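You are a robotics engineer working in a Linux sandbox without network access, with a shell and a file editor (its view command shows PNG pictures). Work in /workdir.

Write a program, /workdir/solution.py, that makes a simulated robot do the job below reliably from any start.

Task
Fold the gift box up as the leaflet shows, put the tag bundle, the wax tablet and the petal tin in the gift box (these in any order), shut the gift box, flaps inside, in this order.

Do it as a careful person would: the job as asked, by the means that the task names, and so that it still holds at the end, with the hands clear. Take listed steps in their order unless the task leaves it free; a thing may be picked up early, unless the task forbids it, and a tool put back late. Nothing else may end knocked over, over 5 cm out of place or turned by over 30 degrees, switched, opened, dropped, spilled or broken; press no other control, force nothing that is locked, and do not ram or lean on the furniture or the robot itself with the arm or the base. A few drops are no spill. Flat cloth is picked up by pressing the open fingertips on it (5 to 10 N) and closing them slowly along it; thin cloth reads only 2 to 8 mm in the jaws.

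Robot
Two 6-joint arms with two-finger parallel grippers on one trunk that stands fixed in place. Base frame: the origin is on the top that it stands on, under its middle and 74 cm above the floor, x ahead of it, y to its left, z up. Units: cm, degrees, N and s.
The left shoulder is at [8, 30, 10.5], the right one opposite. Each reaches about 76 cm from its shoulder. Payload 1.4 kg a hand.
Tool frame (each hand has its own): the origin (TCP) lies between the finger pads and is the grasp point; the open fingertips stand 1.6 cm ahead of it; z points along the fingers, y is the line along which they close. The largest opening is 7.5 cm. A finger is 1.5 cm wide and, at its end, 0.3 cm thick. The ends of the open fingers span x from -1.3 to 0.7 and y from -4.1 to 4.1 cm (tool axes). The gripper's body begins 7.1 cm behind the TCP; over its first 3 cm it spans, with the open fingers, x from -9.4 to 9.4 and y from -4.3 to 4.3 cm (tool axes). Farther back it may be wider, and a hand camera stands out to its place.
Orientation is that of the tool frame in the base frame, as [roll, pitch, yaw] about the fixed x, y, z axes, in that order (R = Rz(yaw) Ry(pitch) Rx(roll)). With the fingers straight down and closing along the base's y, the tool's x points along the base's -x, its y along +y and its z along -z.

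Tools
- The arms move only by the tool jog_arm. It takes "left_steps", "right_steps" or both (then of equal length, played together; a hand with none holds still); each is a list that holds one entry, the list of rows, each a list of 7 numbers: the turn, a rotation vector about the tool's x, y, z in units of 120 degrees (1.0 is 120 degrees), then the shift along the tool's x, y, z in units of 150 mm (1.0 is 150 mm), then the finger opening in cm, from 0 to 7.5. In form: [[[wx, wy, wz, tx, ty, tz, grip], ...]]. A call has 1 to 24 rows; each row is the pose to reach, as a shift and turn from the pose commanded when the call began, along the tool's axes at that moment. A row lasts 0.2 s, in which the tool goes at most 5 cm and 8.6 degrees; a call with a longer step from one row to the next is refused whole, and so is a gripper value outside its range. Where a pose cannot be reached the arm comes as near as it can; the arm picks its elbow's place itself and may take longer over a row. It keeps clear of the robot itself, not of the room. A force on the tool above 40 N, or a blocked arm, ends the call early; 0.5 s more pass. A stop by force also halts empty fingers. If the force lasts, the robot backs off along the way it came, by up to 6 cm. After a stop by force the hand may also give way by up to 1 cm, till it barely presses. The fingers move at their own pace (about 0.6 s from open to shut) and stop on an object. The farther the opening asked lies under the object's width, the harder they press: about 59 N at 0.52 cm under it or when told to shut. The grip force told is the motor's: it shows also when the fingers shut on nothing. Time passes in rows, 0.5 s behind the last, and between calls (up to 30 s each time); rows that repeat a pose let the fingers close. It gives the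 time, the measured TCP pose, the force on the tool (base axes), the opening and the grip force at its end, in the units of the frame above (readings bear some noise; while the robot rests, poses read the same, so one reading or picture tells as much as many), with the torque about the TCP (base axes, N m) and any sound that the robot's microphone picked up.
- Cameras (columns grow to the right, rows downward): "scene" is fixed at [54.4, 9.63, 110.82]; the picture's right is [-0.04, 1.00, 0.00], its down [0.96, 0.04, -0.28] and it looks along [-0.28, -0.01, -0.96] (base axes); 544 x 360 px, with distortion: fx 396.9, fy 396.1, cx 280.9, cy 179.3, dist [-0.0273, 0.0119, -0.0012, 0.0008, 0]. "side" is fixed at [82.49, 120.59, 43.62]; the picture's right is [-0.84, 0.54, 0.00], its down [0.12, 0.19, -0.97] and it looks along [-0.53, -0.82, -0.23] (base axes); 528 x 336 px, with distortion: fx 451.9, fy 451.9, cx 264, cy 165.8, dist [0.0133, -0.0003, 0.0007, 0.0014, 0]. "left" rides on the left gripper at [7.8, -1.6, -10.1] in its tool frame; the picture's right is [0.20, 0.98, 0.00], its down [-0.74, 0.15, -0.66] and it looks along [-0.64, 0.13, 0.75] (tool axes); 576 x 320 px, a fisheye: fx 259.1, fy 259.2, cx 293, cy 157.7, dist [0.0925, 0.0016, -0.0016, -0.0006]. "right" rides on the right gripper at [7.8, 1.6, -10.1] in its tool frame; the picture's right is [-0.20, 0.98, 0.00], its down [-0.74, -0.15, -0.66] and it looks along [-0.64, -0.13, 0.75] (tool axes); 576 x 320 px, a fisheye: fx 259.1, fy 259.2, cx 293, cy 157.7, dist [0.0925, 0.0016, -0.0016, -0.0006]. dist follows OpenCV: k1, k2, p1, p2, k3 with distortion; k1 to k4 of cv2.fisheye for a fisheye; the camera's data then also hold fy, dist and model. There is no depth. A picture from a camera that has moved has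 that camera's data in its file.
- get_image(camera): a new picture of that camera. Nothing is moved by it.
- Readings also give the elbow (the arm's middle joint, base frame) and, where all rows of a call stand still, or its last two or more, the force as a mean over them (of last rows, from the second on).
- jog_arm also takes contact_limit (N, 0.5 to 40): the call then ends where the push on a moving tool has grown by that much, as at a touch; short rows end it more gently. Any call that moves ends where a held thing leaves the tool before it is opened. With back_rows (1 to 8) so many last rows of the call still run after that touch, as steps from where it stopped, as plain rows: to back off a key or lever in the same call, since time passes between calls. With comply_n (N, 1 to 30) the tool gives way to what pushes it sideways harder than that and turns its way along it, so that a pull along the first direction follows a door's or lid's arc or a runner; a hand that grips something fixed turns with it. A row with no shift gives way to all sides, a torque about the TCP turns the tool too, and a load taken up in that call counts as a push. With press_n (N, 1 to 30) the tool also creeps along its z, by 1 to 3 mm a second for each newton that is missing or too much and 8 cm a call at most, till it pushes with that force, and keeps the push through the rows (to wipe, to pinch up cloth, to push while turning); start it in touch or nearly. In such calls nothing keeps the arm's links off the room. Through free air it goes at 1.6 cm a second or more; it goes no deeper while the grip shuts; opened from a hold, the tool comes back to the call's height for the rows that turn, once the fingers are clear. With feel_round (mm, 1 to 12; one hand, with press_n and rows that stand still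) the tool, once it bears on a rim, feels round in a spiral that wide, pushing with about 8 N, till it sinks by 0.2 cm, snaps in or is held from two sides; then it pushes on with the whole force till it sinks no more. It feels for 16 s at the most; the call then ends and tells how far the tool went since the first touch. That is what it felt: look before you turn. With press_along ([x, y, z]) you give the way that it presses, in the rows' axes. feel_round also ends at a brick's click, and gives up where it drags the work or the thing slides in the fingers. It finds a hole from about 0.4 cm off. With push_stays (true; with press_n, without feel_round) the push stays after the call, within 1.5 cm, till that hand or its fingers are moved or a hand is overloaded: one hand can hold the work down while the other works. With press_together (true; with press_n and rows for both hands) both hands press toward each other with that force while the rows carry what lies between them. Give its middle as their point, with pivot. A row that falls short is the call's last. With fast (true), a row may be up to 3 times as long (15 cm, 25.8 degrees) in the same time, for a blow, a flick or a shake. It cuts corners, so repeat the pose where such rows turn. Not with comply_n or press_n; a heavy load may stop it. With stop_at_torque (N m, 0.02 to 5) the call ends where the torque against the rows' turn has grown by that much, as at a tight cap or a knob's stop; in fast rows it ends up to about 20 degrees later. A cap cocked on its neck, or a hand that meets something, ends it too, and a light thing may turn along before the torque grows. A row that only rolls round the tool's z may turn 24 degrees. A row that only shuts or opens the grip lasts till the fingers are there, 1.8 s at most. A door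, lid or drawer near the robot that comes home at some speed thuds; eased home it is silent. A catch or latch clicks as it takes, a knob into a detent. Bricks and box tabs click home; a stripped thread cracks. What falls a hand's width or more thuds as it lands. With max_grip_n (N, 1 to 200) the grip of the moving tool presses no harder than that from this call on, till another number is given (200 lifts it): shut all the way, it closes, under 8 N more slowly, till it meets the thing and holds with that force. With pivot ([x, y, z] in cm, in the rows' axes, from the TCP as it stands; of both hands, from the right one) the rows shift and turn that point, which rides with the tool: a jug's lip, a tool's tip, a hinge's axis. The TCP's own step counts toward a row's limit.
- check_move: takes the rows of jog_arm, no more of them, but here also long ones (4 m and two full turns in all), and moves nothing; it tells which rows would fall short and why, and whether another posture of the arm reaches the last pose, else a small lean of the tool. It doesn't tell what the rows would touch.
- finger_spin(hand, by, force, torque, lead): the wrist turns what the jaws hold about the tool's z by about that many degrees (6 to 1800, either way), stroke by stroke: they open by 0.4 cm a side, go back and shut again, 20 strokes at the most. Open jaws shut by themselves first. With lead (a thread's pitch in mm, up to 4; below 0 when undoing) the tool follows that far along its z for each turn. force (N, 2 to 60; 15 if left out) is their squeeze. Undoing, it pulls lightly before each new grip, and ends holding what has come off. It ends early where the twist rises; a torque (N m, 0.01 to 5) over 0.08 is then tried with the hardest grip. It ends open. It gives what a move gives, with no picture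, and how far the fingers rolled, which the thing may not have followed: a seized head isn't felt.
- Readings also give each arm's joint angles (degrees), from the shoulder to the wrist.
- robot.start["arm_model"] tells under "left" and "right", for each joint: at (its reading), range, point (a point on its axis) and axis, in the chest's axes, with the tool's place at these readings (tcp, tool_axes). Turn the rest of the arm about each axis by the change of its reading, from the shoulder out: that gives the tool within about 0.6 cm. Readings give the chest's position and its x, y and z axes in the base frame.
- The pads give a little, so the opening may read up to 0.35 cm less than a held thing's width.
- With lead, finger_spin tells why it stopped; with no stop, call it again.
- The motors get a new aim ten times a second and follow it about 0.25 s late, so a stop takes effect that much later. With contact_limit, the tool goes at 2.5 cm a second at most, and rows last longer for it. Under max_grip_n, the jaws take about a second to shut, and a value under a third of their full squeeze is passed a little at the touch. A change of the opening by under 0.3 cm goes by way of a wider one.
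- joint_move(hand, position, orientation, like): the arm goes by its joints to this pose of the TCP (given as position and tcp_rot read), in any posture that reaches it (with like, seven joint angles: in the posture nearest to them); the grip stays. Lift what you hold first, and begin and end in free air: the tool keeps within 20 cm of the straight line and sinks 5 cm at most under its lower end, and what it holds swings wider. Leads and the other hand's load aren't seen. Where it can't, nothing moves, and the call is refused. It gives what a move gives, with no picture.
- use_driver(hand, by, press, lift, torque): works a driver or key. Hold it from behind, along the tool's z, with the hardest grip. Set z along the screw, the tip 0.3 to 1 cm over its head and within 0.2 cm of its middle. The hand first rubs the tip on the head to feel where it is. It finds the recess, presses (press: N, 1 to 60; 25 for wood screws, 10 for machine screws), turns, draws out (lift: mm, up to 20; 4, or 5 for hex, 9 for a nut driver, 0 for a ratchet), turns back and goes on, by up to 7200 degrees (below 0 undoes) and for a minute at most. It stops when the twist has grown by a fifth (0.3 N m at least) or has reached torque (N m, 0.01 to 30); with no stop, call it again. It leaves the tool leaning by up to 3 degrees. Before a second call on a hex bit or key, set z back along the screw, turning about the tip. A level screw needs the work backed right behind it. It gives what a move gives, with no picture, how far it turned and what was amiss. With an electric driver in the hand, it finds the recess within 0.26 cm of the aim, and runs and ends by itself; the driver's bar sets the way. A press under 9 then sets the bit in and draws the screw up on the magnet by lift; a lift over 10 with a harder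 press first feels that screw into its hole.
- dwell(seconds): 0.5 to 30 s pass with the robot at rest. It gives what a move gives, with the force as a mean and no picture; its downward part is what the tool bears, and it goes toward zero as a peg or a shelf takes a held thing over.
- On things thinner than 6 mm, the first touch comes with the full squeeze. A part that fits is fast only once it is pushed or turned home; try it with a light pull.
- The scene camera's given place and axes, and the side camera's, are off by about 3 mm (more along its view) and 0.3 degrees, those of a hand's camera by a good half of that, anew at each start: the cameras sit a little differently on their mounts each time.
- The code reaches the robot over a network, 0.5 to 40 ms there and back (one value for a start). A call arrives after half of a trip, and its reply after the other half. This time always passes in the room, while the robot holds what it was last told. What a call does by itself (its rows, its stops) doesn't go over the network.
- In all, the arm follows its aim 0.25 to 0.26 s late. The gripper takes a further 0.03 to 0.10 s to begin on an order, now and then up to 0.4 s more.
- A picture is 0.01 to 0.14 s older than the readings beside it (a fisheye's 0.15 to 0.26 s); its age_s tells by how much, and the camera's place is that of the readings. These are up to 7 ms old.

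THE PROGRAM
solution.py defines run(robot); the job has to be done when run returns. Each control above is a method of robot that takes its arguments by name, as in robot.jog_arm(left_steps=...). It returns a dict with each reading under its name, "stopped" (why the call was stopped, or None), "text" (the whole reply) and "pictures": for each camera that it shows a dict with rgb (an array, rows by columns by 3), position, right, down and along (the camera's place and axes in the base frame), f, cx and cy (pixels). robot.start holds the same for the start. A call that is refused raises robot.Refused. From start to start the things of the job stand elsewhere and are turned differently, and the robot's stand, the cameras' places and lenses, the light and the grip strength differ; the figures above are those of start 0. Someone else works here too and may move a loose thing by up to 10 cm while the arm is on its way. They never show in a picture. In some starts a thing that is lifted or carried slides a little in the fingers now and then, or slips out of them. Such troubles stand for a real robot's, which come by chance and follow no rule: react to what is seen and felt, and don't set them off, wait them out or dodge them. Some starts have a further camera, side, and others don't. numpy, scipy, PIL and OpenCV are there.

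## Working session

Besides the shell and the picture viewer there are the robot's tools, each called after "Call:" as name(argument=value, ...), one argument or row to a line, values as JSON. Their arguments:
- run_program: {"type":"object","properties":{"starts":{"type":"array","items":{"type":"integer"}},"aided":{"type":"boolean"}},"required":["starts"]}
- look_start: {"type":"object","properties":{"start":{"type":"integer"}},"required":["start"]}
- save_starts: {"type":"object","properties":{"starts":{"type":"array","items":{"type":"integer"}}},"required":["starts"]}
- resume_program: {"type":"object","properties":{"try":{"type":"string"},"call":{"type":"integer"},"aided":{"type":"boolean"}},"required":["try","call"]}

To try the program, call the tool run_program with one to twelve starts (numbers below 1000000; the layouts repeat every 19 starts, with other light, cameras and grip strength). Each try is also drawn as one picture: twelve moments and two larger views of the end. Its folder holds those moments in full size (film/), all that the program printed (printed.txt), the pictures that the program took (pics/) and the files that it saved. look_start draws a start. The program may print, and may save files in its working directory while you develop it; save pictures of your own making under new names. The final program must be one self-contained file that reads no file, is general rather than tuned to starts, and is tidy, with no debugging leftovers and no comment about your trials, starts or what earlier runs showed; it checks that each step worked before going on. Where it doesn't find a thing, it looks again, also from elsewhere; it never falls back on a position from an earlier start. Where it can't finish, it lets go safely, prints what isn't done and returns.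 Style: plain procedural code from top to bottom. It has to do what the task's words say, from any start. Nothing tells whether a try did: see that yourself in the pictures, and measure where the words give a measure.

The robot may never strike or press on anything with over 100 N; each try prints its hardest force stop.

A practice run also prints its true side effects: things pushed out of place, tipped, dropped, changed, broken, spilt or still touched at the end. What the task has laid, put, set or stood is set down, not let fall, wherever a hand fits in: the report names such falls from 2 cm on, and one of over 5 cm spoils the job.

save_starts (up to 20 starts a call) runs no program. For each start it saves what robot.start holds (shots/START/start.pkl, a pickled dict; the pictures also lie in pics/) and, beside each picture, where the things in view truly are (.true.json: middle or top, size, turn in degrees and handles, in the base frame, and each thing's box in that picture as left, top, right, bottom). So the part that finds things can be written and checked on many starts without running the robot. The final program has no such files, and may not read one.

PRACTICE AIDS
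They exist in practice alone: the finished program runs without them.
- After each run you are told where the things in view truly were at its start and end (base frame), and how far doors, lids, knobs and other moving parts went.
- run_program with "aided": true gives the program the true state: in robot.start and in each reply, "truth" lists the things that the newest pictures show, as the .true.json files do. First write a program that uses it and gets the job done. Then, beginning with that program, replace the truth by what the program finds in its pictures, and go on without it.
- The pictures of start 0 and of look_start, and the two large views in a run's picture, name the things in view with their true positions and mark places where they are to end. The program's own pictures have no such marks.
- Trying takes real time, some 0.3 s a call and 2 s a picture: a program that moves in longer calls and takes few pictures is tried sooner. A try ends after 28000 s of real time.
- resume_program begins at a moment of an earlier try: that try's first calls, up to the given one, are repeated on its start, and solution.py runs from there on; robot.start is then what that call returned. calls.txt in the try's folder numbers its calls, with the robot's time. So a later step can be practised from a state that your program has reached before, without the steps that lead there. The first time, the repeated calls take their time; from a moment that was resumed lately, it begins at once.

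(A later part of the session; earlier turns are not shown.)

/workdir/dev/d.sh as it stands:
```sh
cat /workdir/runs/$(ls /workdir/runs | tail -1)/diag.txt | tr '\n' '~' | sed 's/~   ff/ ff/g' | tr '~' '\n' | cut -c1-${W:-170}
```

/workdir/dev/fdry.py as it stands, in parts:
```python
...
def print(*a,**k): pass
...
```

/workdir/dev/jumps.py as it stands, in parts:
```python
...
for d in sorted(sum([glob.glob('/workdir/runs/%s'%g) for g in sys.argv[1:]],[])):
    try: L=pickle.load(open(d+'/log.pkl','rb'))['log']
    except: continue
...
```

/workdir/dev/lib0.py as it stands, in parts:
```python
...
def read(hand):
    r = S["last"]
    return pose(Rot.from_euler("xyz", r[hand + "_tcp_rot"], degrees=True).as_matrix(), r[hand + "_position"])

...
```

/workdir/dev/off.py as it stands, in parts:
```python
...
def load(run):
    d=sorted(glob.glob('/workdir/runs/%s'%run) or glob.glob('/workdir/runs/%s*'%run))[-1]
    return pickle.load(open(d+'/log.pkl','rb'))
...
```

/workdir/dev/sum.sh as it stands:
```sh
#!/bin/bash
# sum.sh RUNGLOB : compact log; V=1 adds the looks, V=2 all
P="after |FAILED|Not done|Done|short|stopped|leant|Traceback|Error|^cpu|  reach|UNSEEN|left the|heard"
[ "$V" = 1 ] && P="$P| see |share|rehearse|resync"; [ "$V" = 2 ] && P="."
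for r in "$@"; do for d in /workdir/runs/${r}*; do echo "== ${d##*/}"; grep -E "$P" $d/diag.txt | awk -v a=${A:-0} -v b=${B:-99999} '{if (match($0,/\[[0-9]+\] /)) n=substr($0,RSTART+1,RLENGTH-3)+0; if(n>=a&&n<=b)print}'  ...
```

```bash
cd /workdir; dev/sum.sh 059_start53 059_start52 059_start43
```

```text
== 059_start53
 [5] left hand short: row 23 (row 23: arm would meet robot's body; short by .2 cm and 7.0 degrees)
 [7] left hand short: row 1 (row 1: arm would meet robot's body; short by .2 cm and 6.0 degrees)
 [9] left hand short: row 1 (row 1: arm would meet robot's body; short by .5 cm and 4.0 degrees)
 [10] left hand short: row 1 (row 1: arm would meet robot's body; short by 1.0 cm and 7.0 degrees)
[62] move: box(-.1 .2 .2)
[82] raise a side: box(-.0 .2 -.2) FE+=-9 BE+=-9 
[102] raise a side: box(-.0 .2 -.0) FE+=-9 BE+=-9 S-=44
[122] raise a side: box(-.1 .2 .2) FE+=-9 BE+=-9 
[142] turn an ear in: box(-.1 .1 .0) BE+=-9 
[163] turn an ear in: box(-.1 .2 .2) 
[183] turn an ear in: box(-.1 .1 .1) 
[206] turn an ear in: box(-.1 .2 .1) 
[229] raise front wall: box(-.0 .1 .0) FW=52 WT=1 IW=1
[253] crease front wall's top: box(-.1 .1 -.2) FW=52 WT=48 IW=2
 [266] stopped in row 2 (left hand): held thing left tool; commanded pose is now measured one
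 [268] stopped in row 1 (left hand): held thing left tool; commanded pose is now measured one
 [278] stopped in row 2 (left hand): held thing left tool; commanded pose is now measured one
 [285] stopped in row 3 (left hand): held thing left tool; commanded pose is now measured one
 [301] heard: click, click
[307] lock inner wall: box(-.1 .2 .1)
[320] raise back wall: BW=36
[332] move tag bundle aside:
[341] move wax tablet aside:
 [351] heard: thud
[352] see UNSEEN box .03 slr(-.2 .1 .2) ERR box(-.39 28.18 -154.0)
[372] see UNSEEN box .00 ERR box(-.39 28.18 -154.0)
[395] see UNSEEN box .00 ERR box(-.39 28.18 -154.0)
[395] move: box(12.0 25.5 154.0) tilt171
Not done: could not see what came of trying to move.
cpu 619 calls 395 time 1205
== 059_start52
[50] move petal tin aside: box(-.1 .0 -.1)
[68] move:
[88] raise a side: box(-.2 .1 .0) FE+=-1 BE+=-1 
 [97] stopped in row 2 (right hand): force on tool passed its limit at 40 N (the readings are from stop); commanded pose is now measured one
 FAILED
[108] move: box(-.1 .1 .1) BE+=-1 
[128] raise a side: box(-.2 .1 -.1) BE+=-1 
[148] turn an ear in: box(-.2 .2 -.1) BE+=-1 
[169] turn an ear in: box(-.2 .2 .1) 
[189] turn an ear in: box(-.2 .2 .1) 
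[212] turn an ear in: box(-.2 .2 -.4) 
[235] raise front wall: box(-.2 .1 -.3) FW=52 WT=1 IW=1
[261] crease front wall's top: box(-.1 .0 -.3) FW=51 WT=50 IW=1
 [275] stopped in row 2 (left hand): held thing left tool; commanded pose is now measured one
 [296] heard: click, click
 [297] stopped in row 2 (left hand): force on tool passed its limit at 40 N (the readings are from stop); commanded pose is now measured one
 FAILED
[309] lock inner wall: BE-=72
[322] raise back wall: box(-.1 .1 -.1)
[333] move: box(-.0 -.1 -.0) LID=12
[353] turn a wing in: box(-.2 -.1 .0) LID=12 FLAP=-1 W+=85
[374] turn a wing in: box(-.2 -.2 .3) LID=11 FLAP=-1 W+=85
[385] move: BW=39 LID=12 FLAP=-1 W+=85
[405] turn flap in: box(-.1 -.2 -.2) BW=32 LID=14 FLAP=72 W+=85
[418] put tag bundle in: box(-.1 -.1 -.1) BW=32 LID=14 FLAP=72 W+=85
 [419] right forearm leant on something, up to 15 N; stopped in row 18 (right hand): arm was blocked; commanded pose is now measured one
 [420] right forearm leant on something, up to 27 N; stopped in row 4 (right hand): arm was blocked; commanded pose is now measured one
 [425] right forearm leant on something, up to 15 N; stopped in row 18 (right hand): arm was blocked; commanded pose is now measured one
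 [426] right forearm leant on something, up to 26 N; stopped in row 3 (right hand): arm was blocked; commanded pose is now measured one
 [429] right forearm leant on something, up to 7 N
[444] put wax tablet in: box(-.0 -.2 -.2) BW=32 LID=14 FLAP=72 W+=85
[456] move: box(-.1 .1 -.7) BW=32 LID=14 W-=85
[480] put petal tin in: box(-.1 .2 -.2) BW=32 W-=85
[491] move: LID=14 FLAP=72 W+=85
[531] see UNSEEN LID,FLAP .51 LID=88 FLAP=88 slr(-.0 .2 .2) sll(-.6 -.0 -.9) ERR box(-.77 -.25 .1) IW 101/58 BE- 83/94 WT 78/44 BE+ 83/94 FL
[539] see UNSEEN BW,LID .46 BW=87 LID=93 sll(-.3 .2 -.1) slr(.0 -.1 -.0) ERR box(-1.14 -.85 1.6) FE+ 90/83 IW 101/58 WT 78/44 S+ 89/83 FW 89
[559] see UNSEEN BW,LID .17 BW=87 LID=93 ERR box(2.75 4.82 -10.8) FE+ 90/83 WT 78/44 IW 101/58 FW 89/42 S+ 89/83 FLAP 88/73 FE- 90/84 LID 93
[582] see UNSEEN BW,LID .14 BW=87 LID=93 ERR box(2.75 4.82 -10.8) FE+ 90/83 WT 78/44 IW 101/58 FW 89/42 S+ 89/83 FLAP 88/73 FE- 90/84 LID 93
[582] shut lid: box(-1.8 -5.2 10.8) FW=42 WT=44 IW=58 BW=50 LID=57 FLAP=73 W+=85
Not done: could not see what came of trying to shut lid.
cpu 646 calls 582 time 1765
== 059_start43
[51] move wax tablet aside:
[69] move:
[89] raise a side: FE+=-1 BE+=-1 
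[109] raise a side: BE+=-1 
[129] turn an ear in: box(-.1 .1 -.2) 
[150] turn an ear in: box(-.1 .1 .2) 
[170] turn an ear in: box(-.1 .1 .4) 
[191] turn an ear in: box(-.1 -.0 .2) 
[212] raise front wall: FW=52 WT=1 IW=1
[236] crease front wall's top: FW=53 WT=45 IW=1
 [255] heard: click, click; stopped in row 4 (right hand): held thing left tool; commanded pose is now measured one
 [256] stopped in row 3 (right hand): held thing left tool; commanded pose is now measured one
 [257] stopped in row 3 (right hand): held thing left tool; commanded pose is now measured one
[269] lock inner wall:
[282] raise back wall:
[293] move:
[313] turn a wing in: box(.1 -.2 -.5) FLAP=-2 W+=85
[334] turn a wing in: LID=-2 FLAP=-1 W+=85
[345] move: LID=-1 FLAP=-1 W+=85
[364] turn flap in: box(.2 -.2 .1) FLAP=73 W+=85
[377] put wax tablet in: box(.2 -.2 .0) FLAP=73 W+=85
 reach right 5.0
[389] get tag bundle into open: FLAP=73 W+=85
 reach right 4.0
 [398] right hand short: row 6 (row 6: arm would meet robot's body; short by 1.2 cm and 7.0 degrees)
 [399] right hand short: row 4 (row 4: arm would meet robot's body; short by 3.1 cm and 5.0 degrees)
 [400] right hand short: row 1 (row 1: arm would meet robot's body; short by 1.4 cm and 6.0 degrees)
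 [401] right hand short: row 1 (row 1: arm would meet robot's body; short by 1.8 cm and 7.0 degrees)
[402] get tag bundle into open: box(.1 .0 .2) BW=20 W-=86
 [403] right hand short: row 2 (row 2: arm would meet robot's body; short by 1.8 cm and 1.0 degrees)
 [407] right hand short: row 2 (row 2: arm would meet robot's body; short by 2.0 cm and 5.0 degrees)
 [410] right hand short: row 1 (row 1: arm would meet robot's body; short by 1.2 cm and 2.0 degrees)
 [411] right hand short: row 1 (row 1: arm would meet robot's body; short by 1.8 cm and 7.0 degrees)
 [414] right hand short: row 2 (row 2: joint 4 at its end (1 is at shoulder); short by 1.2 cm and 2.0 degrees)
 [415] right hand short: row 1 (row 1: arm would meet robot's body; short by 1.6 cm and 4.0 degrees)
 [418] right hand short: row 1 (row 1: arm would meet robot's body; short by 1.1 cm and 1.0 degrees)
 [419] right hand short: row 1 (row 1: arm would meet robot's body; short by 1.7 cm and 7.0 degrees)
 [422] right hand short: row 1 (row 1: joint 4 at its end (1 is at shoulder); short by 1.0 cm and .0 degrees)
 [423] right hand short: row 1 (row 1: arm would meet robot's body; short by 3.0 cm and 7.0 degrees)
 [424] right hand short: row 1 (row 1: arm would meet robot's body; short by 1.2 cm and 1.0 degrees)
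 [425] right hand short: row 1 (row 1: arm would meet robot's body; short by 1.8 cm and 7.0 degrees)
 [428] right hand short: row 1 (row 1: joint 4 at its end (1 is at shoulder); short by .7 cm and .0 degrees)
 [429] right hand short: row 1 (row 1: arm would meet robot's body; short by 2.9 cm and 7.0 degrees)
 [432] right hand short: row 1 (row 1: arm would meet robot's body; short by 1.0 cm and 1.0 degrees)
 [433] right hand short: row 1 (row 1: arm would meet robot's body; short by 1.3 cm and 6.0 degrees)
 [436] right hand short: row 1 (row 1: arm would meet robot's body; short by .8 cm and 2.0 degrees)
 [437] right hand short: row 1 (row 1: joint 4 at its end (1 is at shoulder); short by .7 cm and 2.0 degrees)
 FAILED
 [440] right hand short: row 1 (row 1: arm would meet robot's body; short by 1.1 cm and 2.0 degrees)
 [442] right hand short: row 2 (row 2: joint 4 at its end (1 is at shoulder); short by 2.1 cm and 1.0 degrees)
[443] move: box(.1 -.0 .3) BW=20 FLAP=73 W+=85 W-=86
Not done: could not put tag bundle in.
cpu 495 calls 443 time 1352
```

```bash
cd /workdir; V=2 A=307 B=352 W=230 dev/sum.sh 059_start53; cat runs/059_start53/calls.txt | sed -n 343,353p | cut -c1-250
```

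```text
== 059_start53
[307] see FW,WT,IW .96 sll(.1 -.2 .5) slr(-.1 -.3 -.6) ERR box(.05 -.16 -.1)
[307] lock inner wall: box(-.1 .2 .1)
PLAN raise back wall 1.59 | l az-90 dip75 cam90 | r az3 dip70 cam-178 joints 1.2 | gap 21.2
[310] see .94 sll(.1 .0 .1) ERR box(.06 -.09 .0)
[311] 2: | l tip(6.0 .0 2.2) d(.1 .1 -.1) F(-1 1 3) w2.24
[312] 3: box(-.1 .1 -.0) IW=100 | l tip(6.2 .2 2.2) d(.2 .3 -.2) F(-6 3 0) w0.88
[313] 8: box(-6.4 -.4 -2.3) tilt72 FW=91 BW=72 | l tip(.0 -.2 12.6) d(-.1 -.6 .1) F(-2 -0 16) w1.11
[315] 13: WT=72 IW=108 BW=36 | l tip(6.2 .2 2.2) d(.4 .2 -.1) F(-7 4 -0) w0.88
[316] 14: WT=70 | l tip(6.0 .3 2.0) d(.2 .2 -.3) F(-6 4 -2) w2.73
[317] 15: | l tip(6.2 .1 7.8) d(.3 .0 -.5) F(-0 0 -3) w2.73
[320] see BW,LID .96 BW=36 LID=0 sll(-.1 .2 -.2) ERR box(-.03 -.09 .2) WT 78/70 IW 101/108
[320] raise back wall: BW=36
PLAN turn a wing in inf
 rehearse [23. -9.] -90 [0.5 .8 .3] [0.8 .6 1. ]
 rehearse [21. -8.] -90 [0.4 1. .3] [0.8 .7 1.2]
 rehearse [23. -4.] -82 [0.4 .8 .2] [0.7]
 rehearse [22. -5.] -65 [0.4 .8 .2] [0.5]
 rehearse [22. 4.] -60 [0.2] [1.2]
PLAN move tag bundle aside 1.43 | r az81 dip90 cam-99 fingers 1.4 | l az-1 dip69 cam172 joints 1.5 | gap 29.5
[323] see tag .94 slr(.1 .1 -.0) ERR box(.04 -.01 .6) WT 78/70 IW 101/108 tag(-.0 .3 -1)
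[324] 2: | r tip(-9.0 -21.0 .1) d(-.5 -.6 -.3) F(-2 1 4)
[325] 3: | r tip(-8.9 -20.7 .3) d(-.3 -.3 -.1) F(2 -1 0) w4.74
[326] 12: | r tip(-6.5 -29.6 2.8) d(-.3 -.4 -.2) F(3 4 0) w4.74
[327] 14: | r tip(-6.7 -29.5 .2) d(-.5 -.3 -.2) F(0 -1 6) w4.74
[328] 15: | r tip(-6.7 -29.4 .2) d(-.5 -.3 -.2) F(3 1 -0) w5.27
[329] 16: | r tip(-6.2 -29.1 7.4) d(-.0 -.0 -.0) F(1 -1 -4) w5.27
[332] see tag .94 slr(.3 .2 .2) ERR box(.03 -.06 .4) WT 78/70 IW 101/108 tag(-.1 .2 2)
[332] move tag bundle aside:
PLAN move wax tablet aside 2.43 | r az168 dip65 cam168 joints 1.3 palm .9 | l az-1 dip69 cam172 joints 1.5 | gap 32.1
[335] see wax .95 slr(.1 .0 -.1) ERR box(.04 -.02 .6) wax(-.2 .2 -0)
[336] 3: | r tip(-17.7 -17.9 1.4) d(-.3 -.5 -.2) F(1 0 10)
[337] 7: | r tip(-23.3 -16.6 1.5) d(-.2 -.8 -.1) F(4 -1 7)
[338] 9: | r tip(-23.2 -15.9 6.6) d(-.0 -.1 .0) F(1 -1 -3)
[341] see wax .95 slr(.2 .2 -.0) ERR box(-.01 -.06 .4) WT 78/70 IW 101/108 wax(-.1 .1 -0)
[341] move wax tablet aside:
PLAN move .84 | r az90 dip75 cam-90 joints 1.4 | l az-1 dip69 cam172 joints 1.5 | gap 12.3
[344] see .96 slr(.1 .2 .2) ERR box(.00 -.12 .3) WT 78/70 IW 101/108
[345] 2: WT=68 IW=105 | r tip(5.4 -.6 1.1) d(-.6 -.6 -1.2) F(0 0 1) w2.23
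[346] 3: box(-.5 .4 -.7) tilt1 WT=71 IW=109 BW=34 | r tip(6.2 -.8 1.3) d(-.2 -.5 -1.0) F(-2 -2 -4) w0.86
[347] 9: box(-7.0 -13.6 -90.7) tilt3 | r tip(5.6 -.8 1.8) d(.7 -.5 -.5) F(-1 2 2) w0.86
[348] 10: box(-7.0 -14.0 -89.7) tilt1 FW=87 WT=62 IW=88 | r tip(4.9 -.8 2.0) d(.4 -.4 -.3) F(-1 3 -2) w2.78
[349] 11: box(-6.8 -15.4 -88.1) tilt31 FW=85 WT=57 IW=81 BW=33 | r tip(3.2 -.8 8.1) d(.1 -.0 -.2) F(0 -1 -3) w2.78
 [351] heard: thud
 share .11
 share .08
 share .14
 share .10
[352] see UNSEEN box .03 slr(-.2 .1 .2) ERR box(-.39 28.18 -154.0)
 resync left [-.52 .19 -.47 -1.88 -1.48 -.62]
 share .11
 share .14
 share .14
 share .22
343 1039.1 s get_image
344 1039.1 s get_image
345 1044.4 s jog_arm
346 1045.5 s jog_arm
347 1051.1 s jog_arm
348 1052.2 s jog_arm
349 1053.7 s jog_arm
350 1053.7 s get_image
351 1056.7 s jog_arm
352 1056.7 s get_image
353 1079.3 s jog_arm
```

```bash
cd /workdir; V=2 A=490 B=531 W=230 dev/sum.sh 059_start52;  V=2 A=293 B=322 W=200 dev/sum.sh 059_start52
```

```text
== 059_start52
[491] see box .87 slr(.0 .2 .1) ERR box(.07 .10 .1) WT 78/70 IW 101/108
[491] move: LID=14 FLAP=72 W+=85
PLAN shut lid .92 | l az0 dip38 cam-90 | r az180 dip68 cam-90 | gap 1.7
[496] see .86 sll(.1 -.0 .2) slr(-.0 .2 .1) ERR box(.10 .12 .0) WT 78/70 IW 101/108
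[497] 5: box(.1 -.1 -.8) BW=46 LID=20 | l tip(-11.4 -.2 7.5) d(.0 -.2 -.0) F(-4 -4 -2) | r tip(6.4 .4 2.6) d(-.1 .2 -.1) F(2 -4 -1)
[498] 6: box(-.4 -.2 -.4) FW=78 WT=50 IW=63 BW=61 LID=21 | l tip(-9.0 -.4 8.2) d(-.1 -.5 -.4) F(-5 -3 -2) | r tip(7.0 .4 2.7) d(.0 .2 -.0) F(2 4 1)
[499] 7: box(-.5 -.0 -1.7) FW=77 WT=49 IW=62 BW=74 LID=23 | l tip(-7.5 -.3 8.3) d(-.4 -.1 -.5) F(-6 -4 -3) w0.89 | r tip(7.1 .4 2.7) d(.0 .1 -.0) F(-0 5 -0)
[500] 8: box(-.5 .0 -2.2) BW=89 LID=26 | l tip(-5.1 .0 8.6) d(.4 .3 .0) F(-7 -4 -1) w2.13 | r tip(7.0 .3 2.8) d(-.1 .1 .1) F(-1 3 -0)
[501] 9: box(-.6 -.1 -2.2) FW=78 LID=27 | l tip(-5.0 .3 8.6) d(.5 .5 .4) F(4 4 3) w2.42 | r tip(7.0 .4 2.8) d(-.2 .1 .1) F(0 2 -1)
[502] 10: box(-.6 -.1 -1.7) BW=91 LID=31 | l tip(-4.8 -.1 7.9) d(.3 -.0 .2) F(-3 2 4) w3.21 | r tip(6.9 .3 2.8) d(-.3 -.0 .1) F(1 2 -2)
[503] 11: box(-.6 -.2 -1.3) LID=45 | l tip(-4.1 .0 6.9) d(-.2 -.1 -.2) F(-7 -3 -1) w4.22 | r tip(7.0 .3 2.8) d(-.2 .0 .1) F(0 4 -0)
[504] 12: box(-.6 -.2 -1.3) LID=54 | l tip(-3.8 -.1 6.0) d(-.4 -.1 -.3) F(-4 2 4) w5.41 | r tip(7.0 .3 2.8) d(-.2 .0 .1) F(1 4 1)
[505] 13: box(-.5 -.3 -1.3) FW=79 LID=58 | l tip(-3.9 -.0 5.5) d(-.2 -.2 -.2) F(-4 -0 4) w6.81 | r tip(7.0 .4 2.7) d(-.0 .0 .0) F(-1 5 1)
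[506] 16: box(-.5 -.3 -1.3) FW=53 | l tip(-3.8 -.0 5.5) d(-.3 -.2 -.2) F(-6 -4 0) w6.63 | r tip(10.2 .4 8.7) d(.7 -.1 -.2) F(-1 0 -4)
[507] 1: box(-.5 -.3 -1.3) LID=60 | l tip(-3.8 -.0 5.3) d(-.2 -.2 -.3) F(-5 -3 2) w6.64 | r tip(9.2 .4 6.2) d(.3 -.0 -.1) F(1 1 2)
[508] 2: box(-.5 -.3 -1.3) | l tip(-3.8 .0 5.4) d(-.2 -.2 -.3) F(-4 -2 -1) w6.63 | r tip(7.3 .5 6.1) d(.2 .1 -.2) F(2 -4 -3)
[509] 3: box(-.4 -.3 -1.3) LID=59 FLAP=86 | l tip(-3.8 .0 5.6) d(-.2 -.2 -.1) F(-3 -0 1) w6.60 | r tip(5.6 .7 6.1) d(-.2 .3 -.1) F(5 -4 -3)
[510] 4: box(.1 -.2 -.8) LID=56 FLAP=115 | l tip(-4.0 .0 5.7) d(.1 -.1 .1) F(-9 -4 2) w6.60 | r tip(3.8 .6 6.0) d(-.5 .4 .2) F(3 1 2)
[511] 5: box(.2 -.3 -1.3) LID=63 FLAP=120 | l tip(-3.8 .0 5.2) d(.3 -.1 -.0) F(-8 -3 5) w6.64 | r tip(3.8 .7 4.7) d(-.5 .3 -.1) F(1 -0 2)
[512] 6: box(.2 -.3 -1.3) FW=48 LID=69 FLAP=117 | l tip(-3.7 -.0 4.8) d(.2 -.2 .1) F(-7 -3 8) w6.65 | r tip(4.3 .5 4.6) d(-.1 .2 -.1) F(0 5 -0)
[513] 7: box(.2 -.3 -1.3) FW=38 IW=66 BW=88 LID=89 FLAP=102 W+=87 | l tip(-3.8 -.1 3.5) d(.1 -.2 -.7) F(-6 -2 13) w6.65 | r tip(5.0 .3 4.4) d(.4 -.1 -.3) F(2 3 -4)
[514] 8: box(-.1 -.2 -1.7) FW=41 IW=64 BW=89 LID=94 FLAP=83 | l tip(-3.7 -.1 3.0) d(-.2 -.2 -1.0) F(-5 -2 12) w6.65 | r tip(4.5 -.1 5.1) d(-.6 -.5 .3) F(-1 1 -2)
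[515] 11: box(-.1 -.2 -1.8) BW=88 FLAP=75 W-=88 | l tip(-3.7 .0 3.4) d(-.1 -.1 -.6) F(-2 -2 -1) w6.65 | r tip(8.8 .6 9.2) d(-.3 .1 .2) F(-1 -2 -4)
 share .68
 share .74
 share .53
[518] see LID,FLAP .74 LID=87 FLAP=15 moved(.0 -.3 -2.1) slr(-.1 .3 .2) sll(.1 .2 .2) ERR box(.12 -.07 -.3) LID 87/95 IW 101/63 BE+ 83/94 WT 78/49 BE- 83/94 FW 89/41 FLAP 15/75 tag(-1.8 -.0 -1)
[519] 1: box(-.1 .1 .4) | l tip(-4.2 -.1 5.9) d(-.0 -.1 -.1) F(6 3 1) w6.64 | r tip(9.1 -.1 9.1) d(-.0 .0 .1) F(1 5 2)
[520] 1: box(-.1 .1 .4) | l tip(-4.3 -.2 4.8) d(-.3 -.1 -.9) F(-0 -1 1) w6.64 | r tip(8.7 -.1 6.3) d(.0 .0 .0) F(2 -0 3)
[521] 2: box(-.1 .1 .4) | l tip(-4.4 .1 4.9) d(-.5 .2 -.8) F(0 -1 -4) w6.64 | r tip(6.8 -.2 6.1) d(.1 -.1 -.2) F(3 -3 -2)
[522] 3: box(-.1 .1 .4) | l tip(-3.9 -.2 5.4) d(.0 -.1 -.3) F(1 2 -2) w6.64 | r tip(4.8 .5 6.5) d(-.8 .7 .3) F(3 -4 -1)
[523] 4: box(-.1 .1 .4) | l tip(-3.6 -.4 5.5) d(.3 -.3 -.1) F(-5 -4 -2) w6.64 | r tip(3.6 .2 6.2) d(-.9 .3 .4) F(1 1 1)
[524] 5: box(-.1 .1 .4) | l tip(-3.9 -.2 4.3) d(-.2 -.1 -.9) F(-5 -4 -1) w6.64 | r tip(4.1 -.3 4.9) d(-.5 -.2 .1) F(-1 -1 2)
[525] 6: box(-.1 .1 .4) | l tip(-5.0 -.6 3.1) d(-1.5 -.5 -1.7) F(-7 -4 2) w6.64 | r tip(4.1 .2 5.0) d(-.6 .3 .3) F(-2 3 1)
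[526] 7: box(.3 .1 -.1) BW=91 LID=92 FLAP=79 | l tip(-4.9 -.6 3.1) d(-1.0 -.5 -1.1) F(-7 -1 9) w6.65 | r tip(4.2 .0 4.8) d(-.3 .2 .1) F(-3 4 1)
[527] 8: box(.3 .1 -.1) | l tip(-4.9 -.7 3.2) d(-1.0 -.5 -.7) F(-8 -2 12) w6.65 | r tip(4.6 -.2 4.7) d(-.0 -.1 -.1) F(-3 3 0)
[528] 11: box(.8 .2 -.1) FW=38 WT=44 IW=58 BW=89 FLAP=78 | l tip(-4.5 -.4 3.5) d(-.1 -.1 -.4) F(-1 1 0) w6.65 | r tip(8.2 .0 9.1) d(-.0 .3 .1) F(-2 0 -3)
 share .61
 share .57
 share .54
 share .44
[531] see UNSEEN LID,FLAP .51 LID=88 FLAP=88 slr(-.0 .2 .2) sll(-.6 -.0 -.9) ERR box(-.77 -.25 .1) IW 101/58 BE- 83/94 WT 78/44 BE+ 83/94 FLAP 88/78 FW 89/38 tag(-.9 .1 0) pet(-.9 .5 -33)
== 059_start52
[293] 28: IW=103 | l tip(5.7 .1 .4) d(-.1 .1 -.6) F(-1 0 -2) w1.53
[294] 29: | l tip(6.2 -.4 3.0) d(.4 -.5 .6) F(0 1 -4) w1.53
[295] 30: IW=104 | l tip(5.9 -.4 2.8) d(.1 -.5 .6) F(3 -4 10) w0.90
 [296] heard: click, click
[296] 31: BE-=79 WT=80 IW=100 | l tip(5.8 -.4 2.3) d(.0 -.4 .8) F(2 -2 22) w0.93
 [297] stopped in row 2 (left hand): force on tool passed its limit at 40 N (the readings are from stop); commanded pose is now measured one
[297] 36: WT=79 | l tip(5.6 .4 -.0) d(.0 .0 .0) F(-1 1 2) w1.54
 FAILED
 resync right [ .15 -.02 .95 .97 1.62 -.84]
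[309] see FW,WT,IW .98 moved(-.0 -.8 2.0) sll(.1 -.1 .4) slr(-.0 -.1 -.2) ERR box(.09 -.03 .2) BE- 78/72
[309] lock inner wall: BE-=72
PLAN raise back wall 1.93 | l az-90 dip60 cam90 itself 1.0 | r az3 dip73 cam176 joints 1.2 | gap 19.1
[312] see .99 sll(.1 .0 .1) ERR box(.06 -.05 .3) pet(1.1 .1 -169)
[313] 2: | l tip(5.6 .0 2.0) d(-.4 .0 -.3) F(0 -0 3) w2.17
[314] 3: box(-.4 -.0 -.4) IW=102 | l tip(6.2 .2 2.1) d(-.1 .1 -.2) F(-1 1 -0) w0.87
[315] 8: box(-8.4 -.6 -4.1) tilt58 BE-=76 BW=19 LID=39 | l tip(1.6 -.0 13.9) d(-.5 -.8 1.4) F(-1 6 22) w1.78
[317] 13: box(-.2 -.0 -.0) WT=75 IW=105 BW=39 LID=12 | l tip(6.1 .3 2.1) d(.0 .2 -.2) F(-5 4 -0) w0.87
[318] 14: box(-.2 -.0 -.0) FW=90 IW=104 | l tip(6.1 .1 2.3) d(-.0 .0 -.0) F(-2 1 -0) w2.75
[319] 15: box(-.2 -.0 -.0) | l tip(6.1 .1 7.6) d(.0 .1 -.7) F(-1 -0 -3) w2.75
[322] see BW,LID .97 BW=41 LID=10 sll(-.2 .1 -.2) ERR box(.06 -.14 .1) BE- 75/84
[322] raise back wall: box(-.1 .1 -.1)
PLAN turn a wing in inf
 rehearse [23. -9.] -90 [0.2] [0.9 .8]
 rehearse [21. -8.] -90 [0.2] [0.9 1. ]
 rehearse [23. 9.] 90 [0.4 .2] [0.9 .9]
 rehearse [22. 11.] 103 [0.4 .2] [0.7]
 rehearse [21. 8.] 90 [0.2] [1.1 .8]
 rehearse [19. 9.] 105 [0.4 .2] [0.8]
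 rehearse [20. -7.] -40 [0.2] [0.7]
 rehearse [20. -7.] -85 [0.2] [0.8]
PLAN move .48 | r az90 dip75 cam-90 | l az-3 dip74 cam173 joints 1.5 | gap 16.8
```

```bash
cd /workdir; cat src/dbg.py | head -95 | cut -c1-220; ls runs/059_start40; cat runs/059_start40/printed.txt | tail -20 | cut -c1-1500
```

```text
import pickle, time, os
np.set_printoptions(precision=2, suppress=True, linewidth=170)
LOG=[]; TRUTH={}; OBS=[]
def note(reply):
    WORLD["readings"].update(reply)
    WORLD["clicks"] = WORLD.get("clicks",0) + str(reply.get("heard")).count("click")
    if reply.get("truth"): TRUTH.update({x["name"]:x for x in reply["truth"]})
    LOG.append({"n":len(LOG)+1+WORLD.get("n0",0),"r":reply,"arm":{h:dict(ARM[h]) for h in ARM},"world":{k:(dict(v) if isinstance(v,dict) else v) for k,v in WORLD.items() if k not in("robot","readings")}})
    extra=[l for l in reply["text"].split("\n") if not l.startswith(("time","left_","right_","chest","left joints","right joints","stops so far","hardest press","taken","every row"))]
    if extra: print("   [%d]"%LOG[-1]["n"],"; ".join(extra).replace("out of reach, approached as far as the arm can","short")[:200])
    return reply
SHORT = {"right front ear": "FE+", "left front ear": "FE-", "right back ear": "BE+", "left back ear": "BE-", "right side": "S+", "left side": "S-", "front wall": "FW", "wall top": "WT", "inner wall": "IW", "back wall": "
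PIV={'back wall':(-6.25,0),'front wall':(6.25,0),'left side':(0,-9.15),'right side':(0,9.15)}
def true_box(truth=None):
    t={x['name']:x for x in (truth or WORLD["readings"].get("truth",[]))}; a=[];b=[]
    for n,p in PIV.items():
        if 'gift box '+n in t: a.append(complex(*p)); b.append(complex(*t['gift box '+n]['pivot'][:2]))
    if len(a)<2:
        if 'gift box' in t: return on_table(*t['gift box']['centre'][:2],t['gift box']['yaw']-90)
        return WORLD["box"]
    a=np.array(a);b=np.array(b); r=np.sum((b-b.mean())*np.conj(a-a.mean())); r/=abs(r); c=b.mean()-r*a.mean()
    return on_table(c.real,c.imag,np.degrees(np.angle(r)))
TOLD={}
def tell(label,*hands,full=False):
    t={x["name"]:x for x in WORLD["readings"].get("truth",[])}
    B=true_box(); D=inverse(WORLD["box"])@B
    out="[%d] %s:"%(len(LOG)+WORLD.get("n0",0),label)
    if max(abs(D[0,3]),abs(D[1,3]),abs(yaw_of(D))/6)>0.12: out+=" box(%.1f %.1f %.1f)"%(D[0,3],D[1,3],yaw_of(D))
    if "gift box" in t and t["gift box"]["tilt"]: out+=" tilt%g"%t["gift box"]["tilt"]
    for n,s in SHORT.items():
        if "gift box "+n in t:
            a=t["gift box "+n]["now"]
            if abs(a-(0 if full else TOLD.get(s,0)))>0.9: out+=" %s=%.0f"%(s,a); TOLD[s]=a
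    for h in hands:
        f=lambda v:"(%s)"%" ".join("%.1f"%x for x in v)
        p=apply(inverse(B)@where(h),TIP)
        out+=" | %s tip%s d%s F%s"%(h[0],f(p),f(p-apply(inverse(B)@aimed(h),TIP)),"(%.0f %.0f %.0f)"%tuple(B[:3,:3].T@WORLD["readings"][h+"_wrist_force"]))
        if 0.05<WORLD["readings"][h+"_width"]<7.3: out+=" w%.2f"%WORLD["readings"][h+"_width"]
    print(out)
def save_state(name):
    pickle.dump({"arm":ARM,"world":{k:v for k,v in WORLD.items() if k not in("robot","readings")},"n":len(LOG)+WORLD.get("n0",0)},open("state_%s.pkl"%name,"wb"))
    print("STATE",name,"at call",len(LOG)+WORLD.get("n0",0))
def load_state(robot,blob):
    import base64
    d=pickle.loads(base64.b64decode(blob))
    ARM.update({h:{"failed":[],"slack":np.zeros(6),**a} for h,a in d["arm"].items()}); WORLD.update(d["world"]); WORLD.update(robot=robot,readings=dict(robot.start),n0=d["n"])
def dump(robot):
    pickle.dump({"log":LOG,"obs":OBS,"start":robot.start},open("log.pkl","wb"))
def chk(label,hand,Ts,grip,other=None,ogrip=0):
    q=joints_for(hand,np.reshape(Ts,(-1,4,4))); o=OTHER[hand]
    oq=ARM[o]['aim'] if other is None else joints_for(o,other)
    b=arm_balls(hand,q,grip)
    print("%s: room %.0f self %.1f other %.1f/%.1f table %.1f"%(label,room(hand,q).min(),self_gap(hand,q,grip),gap(b,arm_balls(o,oq,ogrip)),gap(arm_balls(hand,q,grip,False),arm_balls(o,oq,ogrip,False)),(b[:,4:HAND,2]-b[:
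TRUE_NAME={"right front ear":("front ear",1),"left front ear":("front ear",-1),"right back ear":("back ear",1),"left back ear":("back ear",-1),"right side":("side",1),"left side":("side",-1),"front wall":"front","wall to
def true_folds():
    return {TRUE_NAME[x["name"][9:]]:x["now"] for x in WORLD["readings"].get("truth",[]) if x["name"][9:] in TRUE_NAME}
def show(label,cost,paths):
    out="PLAN %s %.2f"%(label,cost); bw=[]
    for h,path in (paths or {}).items():
        qs=joints_for(h,np.array([p["pose"] for p in path])); bw.append(both_ways(h,path))
        T=inverse(WORLD["box"])@path[min(1,len(path)-1)]["pose"]; z=T[:3,2]
        out+=" | %s az%.0f dip%.0f cam%.0f"%(h[0],np.degrees(np.arctan2(z[1],z[0])),np.degrees(np.arcsin(np.clip(-z[2],-1,1))),yaw_of(T))+"".join(" %s %.1f"%m for m in margins(h,path,qs) if m[1]<1.5)
    if len(bw)==2: out+=" | gap %.1f"%arms_gap(*bw)
    print(out); return paths
def why(l,h,opts,n=2):
    R=[]
    for c,p in opts:
        qs=joints_for(h,np.array([x['pose'] for x in p])); m=dict(margins(h,p,qs)); R.append((sum(strain(v) for v in m.values())-min(m['joints'],0),c,m,qs))
    for t,c,m,qs in sorted(R,key=lambda r:r[0])[:n]:
        print('WHY',l,h[0],'%.1f c=%.2f'%(t,c),' '.join('%s %.1f'%kv for kv in m.items() if kv[1]<1),qs[0].astype(int),qs[room(h,qs).argmin()].astype(int))
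NAME={v:SHORT[k] for k,v in TRUE_NAME.items()}
def true_things():
    return {n:shifted(t['foot_top_z'][0]*UP)@on_table(*t['centre'][:2],t['yaw']+90) for n,t in TRUTH.items() if n in THINGS}
def checked(pictures,loose,expected,before,seen):
    OBS.append({'pics':[p['n'] for p in pictures],'loose':loose,'before':before,'world':{k:expected[k] for k in ('box','folds','things')}})
    out="[%d] see %s%s %.2f"%(pictures[-1]['n'],"" if seen else "UNSEEN ",",".join(NAME.get(k,k[:3]) for k in loose),outline_share(pictures))
    out+="".join(" %s=%.0f"%(NAME[k],WORLD['folds'][k]) for k in loose if k in FOLDS)
    D=inverse(expected['box'])@WORLD['box']
    if np.hypot(*D[:2,3])>0.5 or abs(yaw_of(D))>2: out+=" moved(%.1f %.1f %.1f)"%(D[0,3],D[1,3],yaw_of(D))
    for p in pictures:
        if p['camera'] in HANDS and len(pictures)<4:
            out+=" sl%s(%.1f %.1f %.1f)"%(p['camera'][0],*(WORLD['box'][:3,:3].T@(np.radians(p['slack'])@levers(p['camera'],p['joints']))))
    if TRUTH:
        D=inverse(true_box())@WORLD['box']; out+=" ERR box(%.2f %.2f %.1f)"%(D[0,3],D[1,3],yaw_of(D))
        out+="".join(" %s %.0f/%.0f"%(NAME[k],WORLD['folds'][k],v) for k,v in true_folds().items() if abs(v-WORLD['folds'][k])>5)
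        for n,T in true_things().items():
            if n in WORLD['things']:
                D=inverse(T)@WORLD['things'][n]
                if n in loose or np.hypot(*D[:2,3])>0.7: out+=" %s(%.1f %.1f %.0f)"%(n[:3],D[0,3],D[1,3],yaw_of(D))
    print(out)
calls.txt
diag.txt
film
film.png
log.pkl
pics
printed.txt
solution.py
Done: the gift box is folded, packed and shut.
cpu 510 calls 503 time 1492
```

```bash
cd /workdir; cat > dev/wt.py <<'E'
# wt.py GLOBS : course of the lock (WT, IW) after it clicked
import glob,pickle,sys,re
for g in sys.argv[1:]:
  for d in sorted(glob.glob('/workdir/runs/'+g+'*')):
    try: L=pickle.load(open(d+'/log.pkl','rb'))['log']
    except Exception: continue
    ends=[(int(m[1]),m[2][:14]) for m in re.finditer(r'\[(\d+)\] after ([^:]*)',open(d+'/diag.txt').read())]
    cl=0; last=None; out=''
    for e in L:
        c=str(e['r'].get('heard')).count('click'); cl+=c
        t={x['name']:x for x in e['r'].get('truth',[])}
        if cl>1 and 'gift box wall top' in t:
            w=t['gift box wall top']['now']; s='L' if w>75.5 else 'l' if w>73 else 'u' if w>66 else 'X'
            if s!=last or c: out+=' %s%.0f%s@%d%s'%(s,w,'c'*c,e['n'],'' if last is None else '('+next((l for n,l in ends if n>=e['n']),'?').replace('the ','')[:9]+')')
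            last=s
    if out: print(d.split('/')[-1],out[:260],'END %.0f'%w)
E
python3 dev/wt.py 059 052 | cut -c1-250
```

```text
059_start40  L80cc@267 l75@284(raise bac) L76@346(move box ) l76@347(move box ) L76@378(move box ) END 76
059_start42  L80cc@292 END 77
059_start43  L80cc@255 END 78
059_start49  L80cc@295 END 76
059_start50  L82cc@271 X59@288(raise bac) END 52
059_start51  L81cc@287 END 78
059_start52  L80cc@296 l75@316(raise bac) u73@381(move box ) X50@498(shut lid) END 44
059_start53  L81cc@301 u72@315(raise bac) X62@348(move box ) END 57
059_start54  L81cc@273 l75@295(raise bac) L76@405(move box ) END 76
059_start55  L82cc@298 END 82
059_start56  L80cc@290 END 79
052_start0  L79cc@308 END 76
052_start20  L80cc@292 l76@448(move box ) END 76
052_start22  L81cc@338 END 80
052_start25  L80cc@260 l75@290(move box ) L76@341(move box ) l76@342(move box ) L76@388(put tag b) l76@430(move box ) L76@442(shut lid) END 76
052_start26  L80cc@285 END 77
052_start27  L81cc@279 END 76
052_start28  L79cc@284 l76@311(move box ) END 75
052_start31  L82cc@258 X60@274(raise bac) END 44
052_start37  L81cc@311 END 77
```

```bash
cd /workdir; python3 - <<'E'
import pickle,json
L=pickle.load(open('runs/059_start40/log.pkl','rb'))['log']
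for x in L[-1]['r']['truth']: print(json.dumps(x)[:420])
E
```

```text
{"name": "gift box", "centre": [19.9, -11.9, 0.2], "size": [18.3, 12.5, 0.3], "yaw": 5.0, "tilt": 0, "foot_top_z": [0.0, 0.3]}
{"name": "tag bundle", "centre": [24.8, -12.4, 1.1], "size": [4.8, 8.0, 1.6], "yaw": 4.0, "tilt": 0, "foot_top_z": [0.3, 1.9]}
{"name": "gift box inside", "top": [19.9, -11.7, 0.3], "size": [15.6, 8.8], "yaw": 5.0}
{"name": "wax tablet", "centre": [14.8, -12.0, 1.1], "size": [3.8, 6.2, 1.6], "yaw": 4.0, "tilt": 0, "foot_top_z": [0.3, 1.9]}
{"name": "petal tin", "centre": [20.1, -11.3, 1.9], "size": [4.6, 4.6, 1.7], "yaw": -69.0, "tilt": 22, "foot_top_z": [0.0, 3.8]}
{"name": "gift box right front ear", "centre": [26.8, -17.3, 2.3], "handles": [[24.7, -17.5, 1.9]], "moves": "turns", "axis": [0.0, 0.0, -1.0], "pivot": [29.5, -17.1, 2.4], "now": 89.6, "shut_open": [90.0, 0.0]}
{"name": "gift box wall top", "centre": [20.4, -17.8, 4.5], "moves": "turns", "axis": [-1.0, -0.08, 0.0], "pivot": [20.4, -18.2, 4.5], "now": 76.2, "shut_open": [90.0, 0.0]}
{"name": "gift box right side", "centre": [29.1, -11.2, 2.3], "moves": "turns", "axis": [0.08, -1.0, 0.0], "pivot": [29.0, -11.2, 0.2], "now": 89.7, "shut_open": [90.0, 0.0]}
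{"name": "gift box right lid wing", "centre": [28.6, -10.7, 2.9], "handles": [[28.8, -11.7, 1.8]], "moves": "turns", "axis": [-0.08, 1.0, 0.0], "pivot": [28.5, -10.5, 4.5], "now": 87.5, "shut_open": [90.0, 0.0]}
{"name": "gift box front wall", "centre": [20.4, -18.1, 2.3], "moves": "turns", "axis": [-1.0, -0.08, 0.0], "pivot": [20.4, -18.1, 0.2], "now": 89.5, "shut_open": [90.0, 0.0]}
{"name": "gift box inner wall", "centre": [20.4, -17.4, 2.5], "handles": [[20.4, -17.4, 1.2]], "moves": "turns", "axis": [-1.0, -0.08, 0.0], "pivot": [20.4, -17.5, 4.6], "now": 102.6, "shut_open": [90.0, 0.0]}
{"name": "gift box lid flap", "centre": [20.3, -17.0, 2.8], "handles": [[20.3, -17.1, 1.8]], "moves": "turns", "axis": [1.0, 0.08, 0.0], "pivot": [20.3, -16.9, 4.5], "now": 86.6, "shut_open": [90.0, 0.0]}
{"name": "gift box lid", "centre": [19.9, -11.2, 4.5], "moves": "turns", "axis": [1.0, 0.08, 0.0], "pivot": [19.4, -5.4, 4.4], "now": 92.9, "shut_open": [90.0, 0.0]}
{"name": "gift box right back ear", "centre": [26.2, -5.4, 2.3], "handles": [[24.3, -5.6, 1.9]], "moves": "turns", "axis": [0.0, 0.0, 1.0], "pivot": [28.6, -5.3, 2.4], "now": 89.3, "shut_open": [90.0, 0.0]}
{"name": "gift box left front ear", "centre": [14.0, -18.3, 2.3], "handles": [[16.0, -18.2, 1.4]], "moves": "turns", "axis": [0.0, 0.0, 1.0], "pivot": [11.3, -18.5, 2.4], "now": 89.6, "shut_open": [90.0, 0.0]}
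{"name": "gift box back wall", "centre": [19.4, -5.5, 2.3], "moves": "turns", "axis": [1.0, 0.08, 0.0], "pivot": [19.4, -5.6, 0.2], "now": 87.0, "shut_open": [90.0, 0.0]}
```

```bash
cd /workdir; cat src/e_track.py
```

```text
# ---------------------------------------------------------------- keeping track of the box

FOLDS = list(PANELS)[1:]


def fit_box(pictures, prior, spread, reaches):
    """Fit the box's pose and folds to the pictures."""
    def adopt(x):
        WORLD.update(box=on_table(*x[:3]), folds=dict(zip(FOLDS, x[3:].tolist())))

    fit_outline(pictures, adopt, box_values(), prior, spread, 0.5, reaches)


def box_values():
    return np.r_[WORLD["box"][:2, 3], yaw_of(WORLD["box"]), [WORLD["folds"][name] for name in FOLDS]]


def scan_folds(pictures, loose, guesses):
    """Find the angles of the loose folds that the pictures bear out best: from the guesses and the best of a coarse grid,
    each fold is tried at all its angles, alone and with the one before it making up for it."""
    def merit(angles):
        WORLD["folds"] = {**WORLD["folds"], **dict(zip(loose, angles))}
        seen = [(agreement(picture)[0] @ [1, -0.4], overlap(picture)) for picture in pictures]
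        return np.vdot(seen, [(1, 0.02) if picture["camera"] in HANDS else (2, 0.15) for picture in pictures]) - np.abs(angles - guesses[0]).sum() / 8

    moves = dict(zip(loose, np.eye(len(loose))))
    moves = [moves[name] - moves[PANELS[name][0]] for name in loose if PANELS[name][0] in loose] + list(moves.values())
    grid = [np.r_[pair, guesses[1][2:]] for pair in itertools.product(range(0, 101, 6), repeat=2) if 1 < len(loose) < 4]
    ends = []
    for best in guesses[:len(loose)] + sorted(grid, key=merit)[-2:]:
        for move in moves[::-1]:
            tries = [best + change * move for change in range(-120, 121, 3)]
            best = max([best] + [angles for angles in tries if np.abs((angles - 49) * move).max() < 63], key=merit)
        ends.append(best)
    merit(max(ends, key=merit))


def outline_share(pictures):
    """The share of the box's outline that is seen where it should be."""
    seen, expected = sum(agreement(picture)[1] * (1 if picture["camera"] in HANDS else 3) for picture in pictures)
    return seen / max(expected, 150)


def track_box(pictures, loose, other):
    """Find the box near where it is expected, with its loose folds at any angle. Gives the share of its outline that is seen."""
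    prior, guesses = box_values(), [np.array([folds[name] for name in loose], float) for folds in (WORLD["folds"], other)]
    spread = np.r_[0.5, 0.5, 2, [30 if name in loose else 0.7 + 1.8 * (WORLD["folds"][name] > 8) for name in FOLDS]]
    for picture in pictures:
        place_camera(picture)
    fit_box(pictures, prior, spread, (24, 16, 10, 6))
    if loose:
        scan_folds(pictures, loose, guesses)
    fit_box(pictures, prior, spread, (10, 7, 5, 3, 3))
    return outline_share(pictures)


# ---------------------------------------------------------------- finding the things

def oval(x, y, a, b):
    return [x, y] + turn(UP, np.arange(0, 360, 15))[:, :2, 0] * [a, b]


# What the things look like from above: patches of colour, the whole top first.
LOOKS = {"tag bundle": [((215, 200, 172), mirrored([(4, 2.4), (-4, 2.4)])), ((130, 52, 70), mirrored([(-1.85, 2.4), (-2.8, 2.4)])),
                        ((100, 55, 125), oval(1.85, 0.05, 1.15, 1.1)), ((190, 140, 55), oval(1.85, 0.05, 0.45, 0.45)),
                        ((70, 80, 40), oval(0.3, 0.55, 0.5, 0.25))],
         "wax tablet": [((220, 172, 68), mirrored([(3.1, 1.9), (-3.1, 1.9)])), ((65, 80, 30), mirrored([(2.4, 0), (-1.6, 0.8), (-2.6, 0.5)]))],
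         "petal tin": [((215, 212, 205), oval(0, 0, 2.3, 2.3)), ((240, 230, 210), oval(0, 0, 1.9, 1.9)), ((200, 60, 80), oval(0.7, 0, 0.85, 0.85)),
                       ((175, 160, 145), oval(-0.75, 0, 0.2, 1.4))]}
TABLE_COLOUR, CARD_COLOUR = (185, 170, 142), (45, 85, 55)


def tints(rgb):
    """Two tints and the fine detail of an image, none of which changes much with the light."""
    red, green, blue = np.moveaxis(np.log(cv2.GaussianBlur(rgb, (0, 0), 1.3) + 8), 2, 0)
    fine, coarse = (cv2.GaussianBlur(np.log(rgb.sum(2) + 24), (0, 0), size) for size in (0.8, 2.5))
    return np.dstack([red - green, blue - green, 0.1 * np.tanh((fine - coarse) / 0.08)])


def likeness(name, ground, yaw):
    """A thing from above at four pixels a cm, and a mask of it with a little of the ground."""
    image, mask = np.full((176, 176, 3), ground, np.float32), np.zeros((176, 176), np.float32)
    for colour, outline in LOOKS[name]:
        corners = [np.int32(np.round(16 * np.array(outline) @ turn(UP, -yaw)[:2, :2] + 87.5))]
        cv2.fillPoly(image, corners, colour)
        cv2.polylines(cv2.fillPoly(mask, corners, 1), corners, True, 1, 20)
    image, mask = (cv2.resize(each, (44, 44), interpolation=cv2.INTER_AREA) for each in (image, mask))
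    return tints(image), np.uint8(mask > 0.5)


def match_thing(picture, name, middle, radius):
    """The best match for a thing's top near a place, on the table and not on another thing: its score, up to 1, and the thing's pose."""
    frame, grid = shifted([*middle, THINGS[name][2]]), np.arange(-radius - 5.375, radius + 5.4, 0.25)
    above = tints(from_above(picture, picture["smooth"], frame, grid, grid))
    above += np.random.default_rng(0).normal(0, 0.02, above.shape)
    places = middle + np.stack(np.meshgrid(grid[:-43], grid[:-43]), -1) + 5.375
    allowed = np.abs((places - WORLD["table"][:2, 3]) @ WORLD["table"][:2, 0] + 21) < 25
    for other in set(WORLD["things"]) - {name}:
        allowed &= np.linalg.norm(places - WORLD["things"][other][:2, 3], axis=2) > 3.5

    def match(ground, yaw):
        image, mask = likeness(name, ground, yaw)
        scores = np.where(allowed, cv2.matchTemplate(above, image, cv2.TM_CCOEFF_NORMED, mask=mask), 0)
        return scores.max(), ground, yaw, *places.reshape(-1, 2)[scores.argmax()]

    _, ground, yaw, *_ = max(match(ground, yaw) for ground in (TABLE_COLOUR, CARD_COLOUR) for yaw in range(0, 360, 15))
    score, _, yaw, x, y = max(match(ground, yaw + change) for change in range(-10, 11, 2))
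    return score, on_table(x, y, yaw)


def find_thing(pictures, name, radius):
    """Note where a thing is, if one of the pictures shows it within so many cm of where it should be."""
    middle, best = WORLD["things"].get(name, shifted([15, 0, 0]))[:2, 3], (0.6, None)
    for picture in pictures:
        if best[0] < 0.75:
            best = max(best, match_thing(picture, name, middle, radius), key=lambda match: match[0])
    if best[1] is not None:
        WORLD["things"] = {**WORLD["things"], name: best[1]}
    return best[1] is not None


# ---------------------------------------------------------------- taking stock

# The folds that a locked front wall holds fast.
LOCKED = {"top": 78, "inner": 101, ("side", 1): 89, ("side", -1): 89, ("front ear", 1): 90, ("front ear", -1): 90}


def is_tray():
    """Only a locked front wall stays upright."""
    return WORLD["folds"]["front"] > 78


def is_inside(name):
    x, y, _ = apply(inverse(WORLD["box"]), WORLD["things"][name][:3, 3])
    return abs(x) < FRONT and abs(y) < FLANK


def move_box(box):
    """Note that the box, and what is in it, now stands there."""
    change = box @ inverse(WORLD["box"])
    WORLD["things"] = {name: change @ T if is_inside(name) else T for name, T in WORLD["things"].items()}
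    WORLD["box"] = box


def find_box(pictures, loose, other):
    """Find the box as it is expected; failing that, elsewhere, then with the other folds, then folded anyhow."""
    box, folds, bent = WORLD["box"], WORLD["folds"], [name for name in loose if name in FOLDS]
    best = (0.66, box, folds)
    for turns, start, names, enough in (((-40, -20, 0, 20, 40) * ("box" in loose), folds, bent, 0.85), (range(-80, 81, 20), folds, bent, 0.8),
                                        (range(-80, 81, 20), other, bent, 0.7), (range(-80, 81, 20), other, FOLDS, 0.7)):
        WORLD.update(box=box, folds=start)
        if turns:
            search_box(pictures, turns)
        share = track_box(pictures, names, other)
        if share < 0.85: print("   share", "%.2f" % share)  # DEV
        if share > best[0] + 0.04:
            best = (share, WORLD["box"], WORLD["folds"])
        if best[0] > enough:
            break
    if best[1] is not WORLD["box"]:
        WORLD.update(box=best[1], folds=best[2])
        track_box(pictures, [], other)
    WORLD.update(box=box, folds=best[2])
    move_box(best[1])
    if is_tray():
        WORLD["folds"] = {**WORLD["folds"], **LOCKED}
    return best[0] > 0.7


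def observe(pictures, loose, other):
    """Update the box and the things from pictures, the scene's last. `loose` names what may have changed,
    and `other` the folds that the box may have instead of the expected ones. False if any of it isn't made out."""
    expected = dict(WORLD)  # DEV
    seen = find_box(pictures, loose, other)
    found = [name for name in THINGS if (name in loose or not is_inside(name)) and find_thing(pictures[(name in loose) - 1:], name, 13)]
    seen = all([name in found or find_thing(pictures[::-1], name, 65) for name in loose if name in THINGS]) and seen
    checked(pictures, loose, expected, other, seen)  # DEV
    return seen
```

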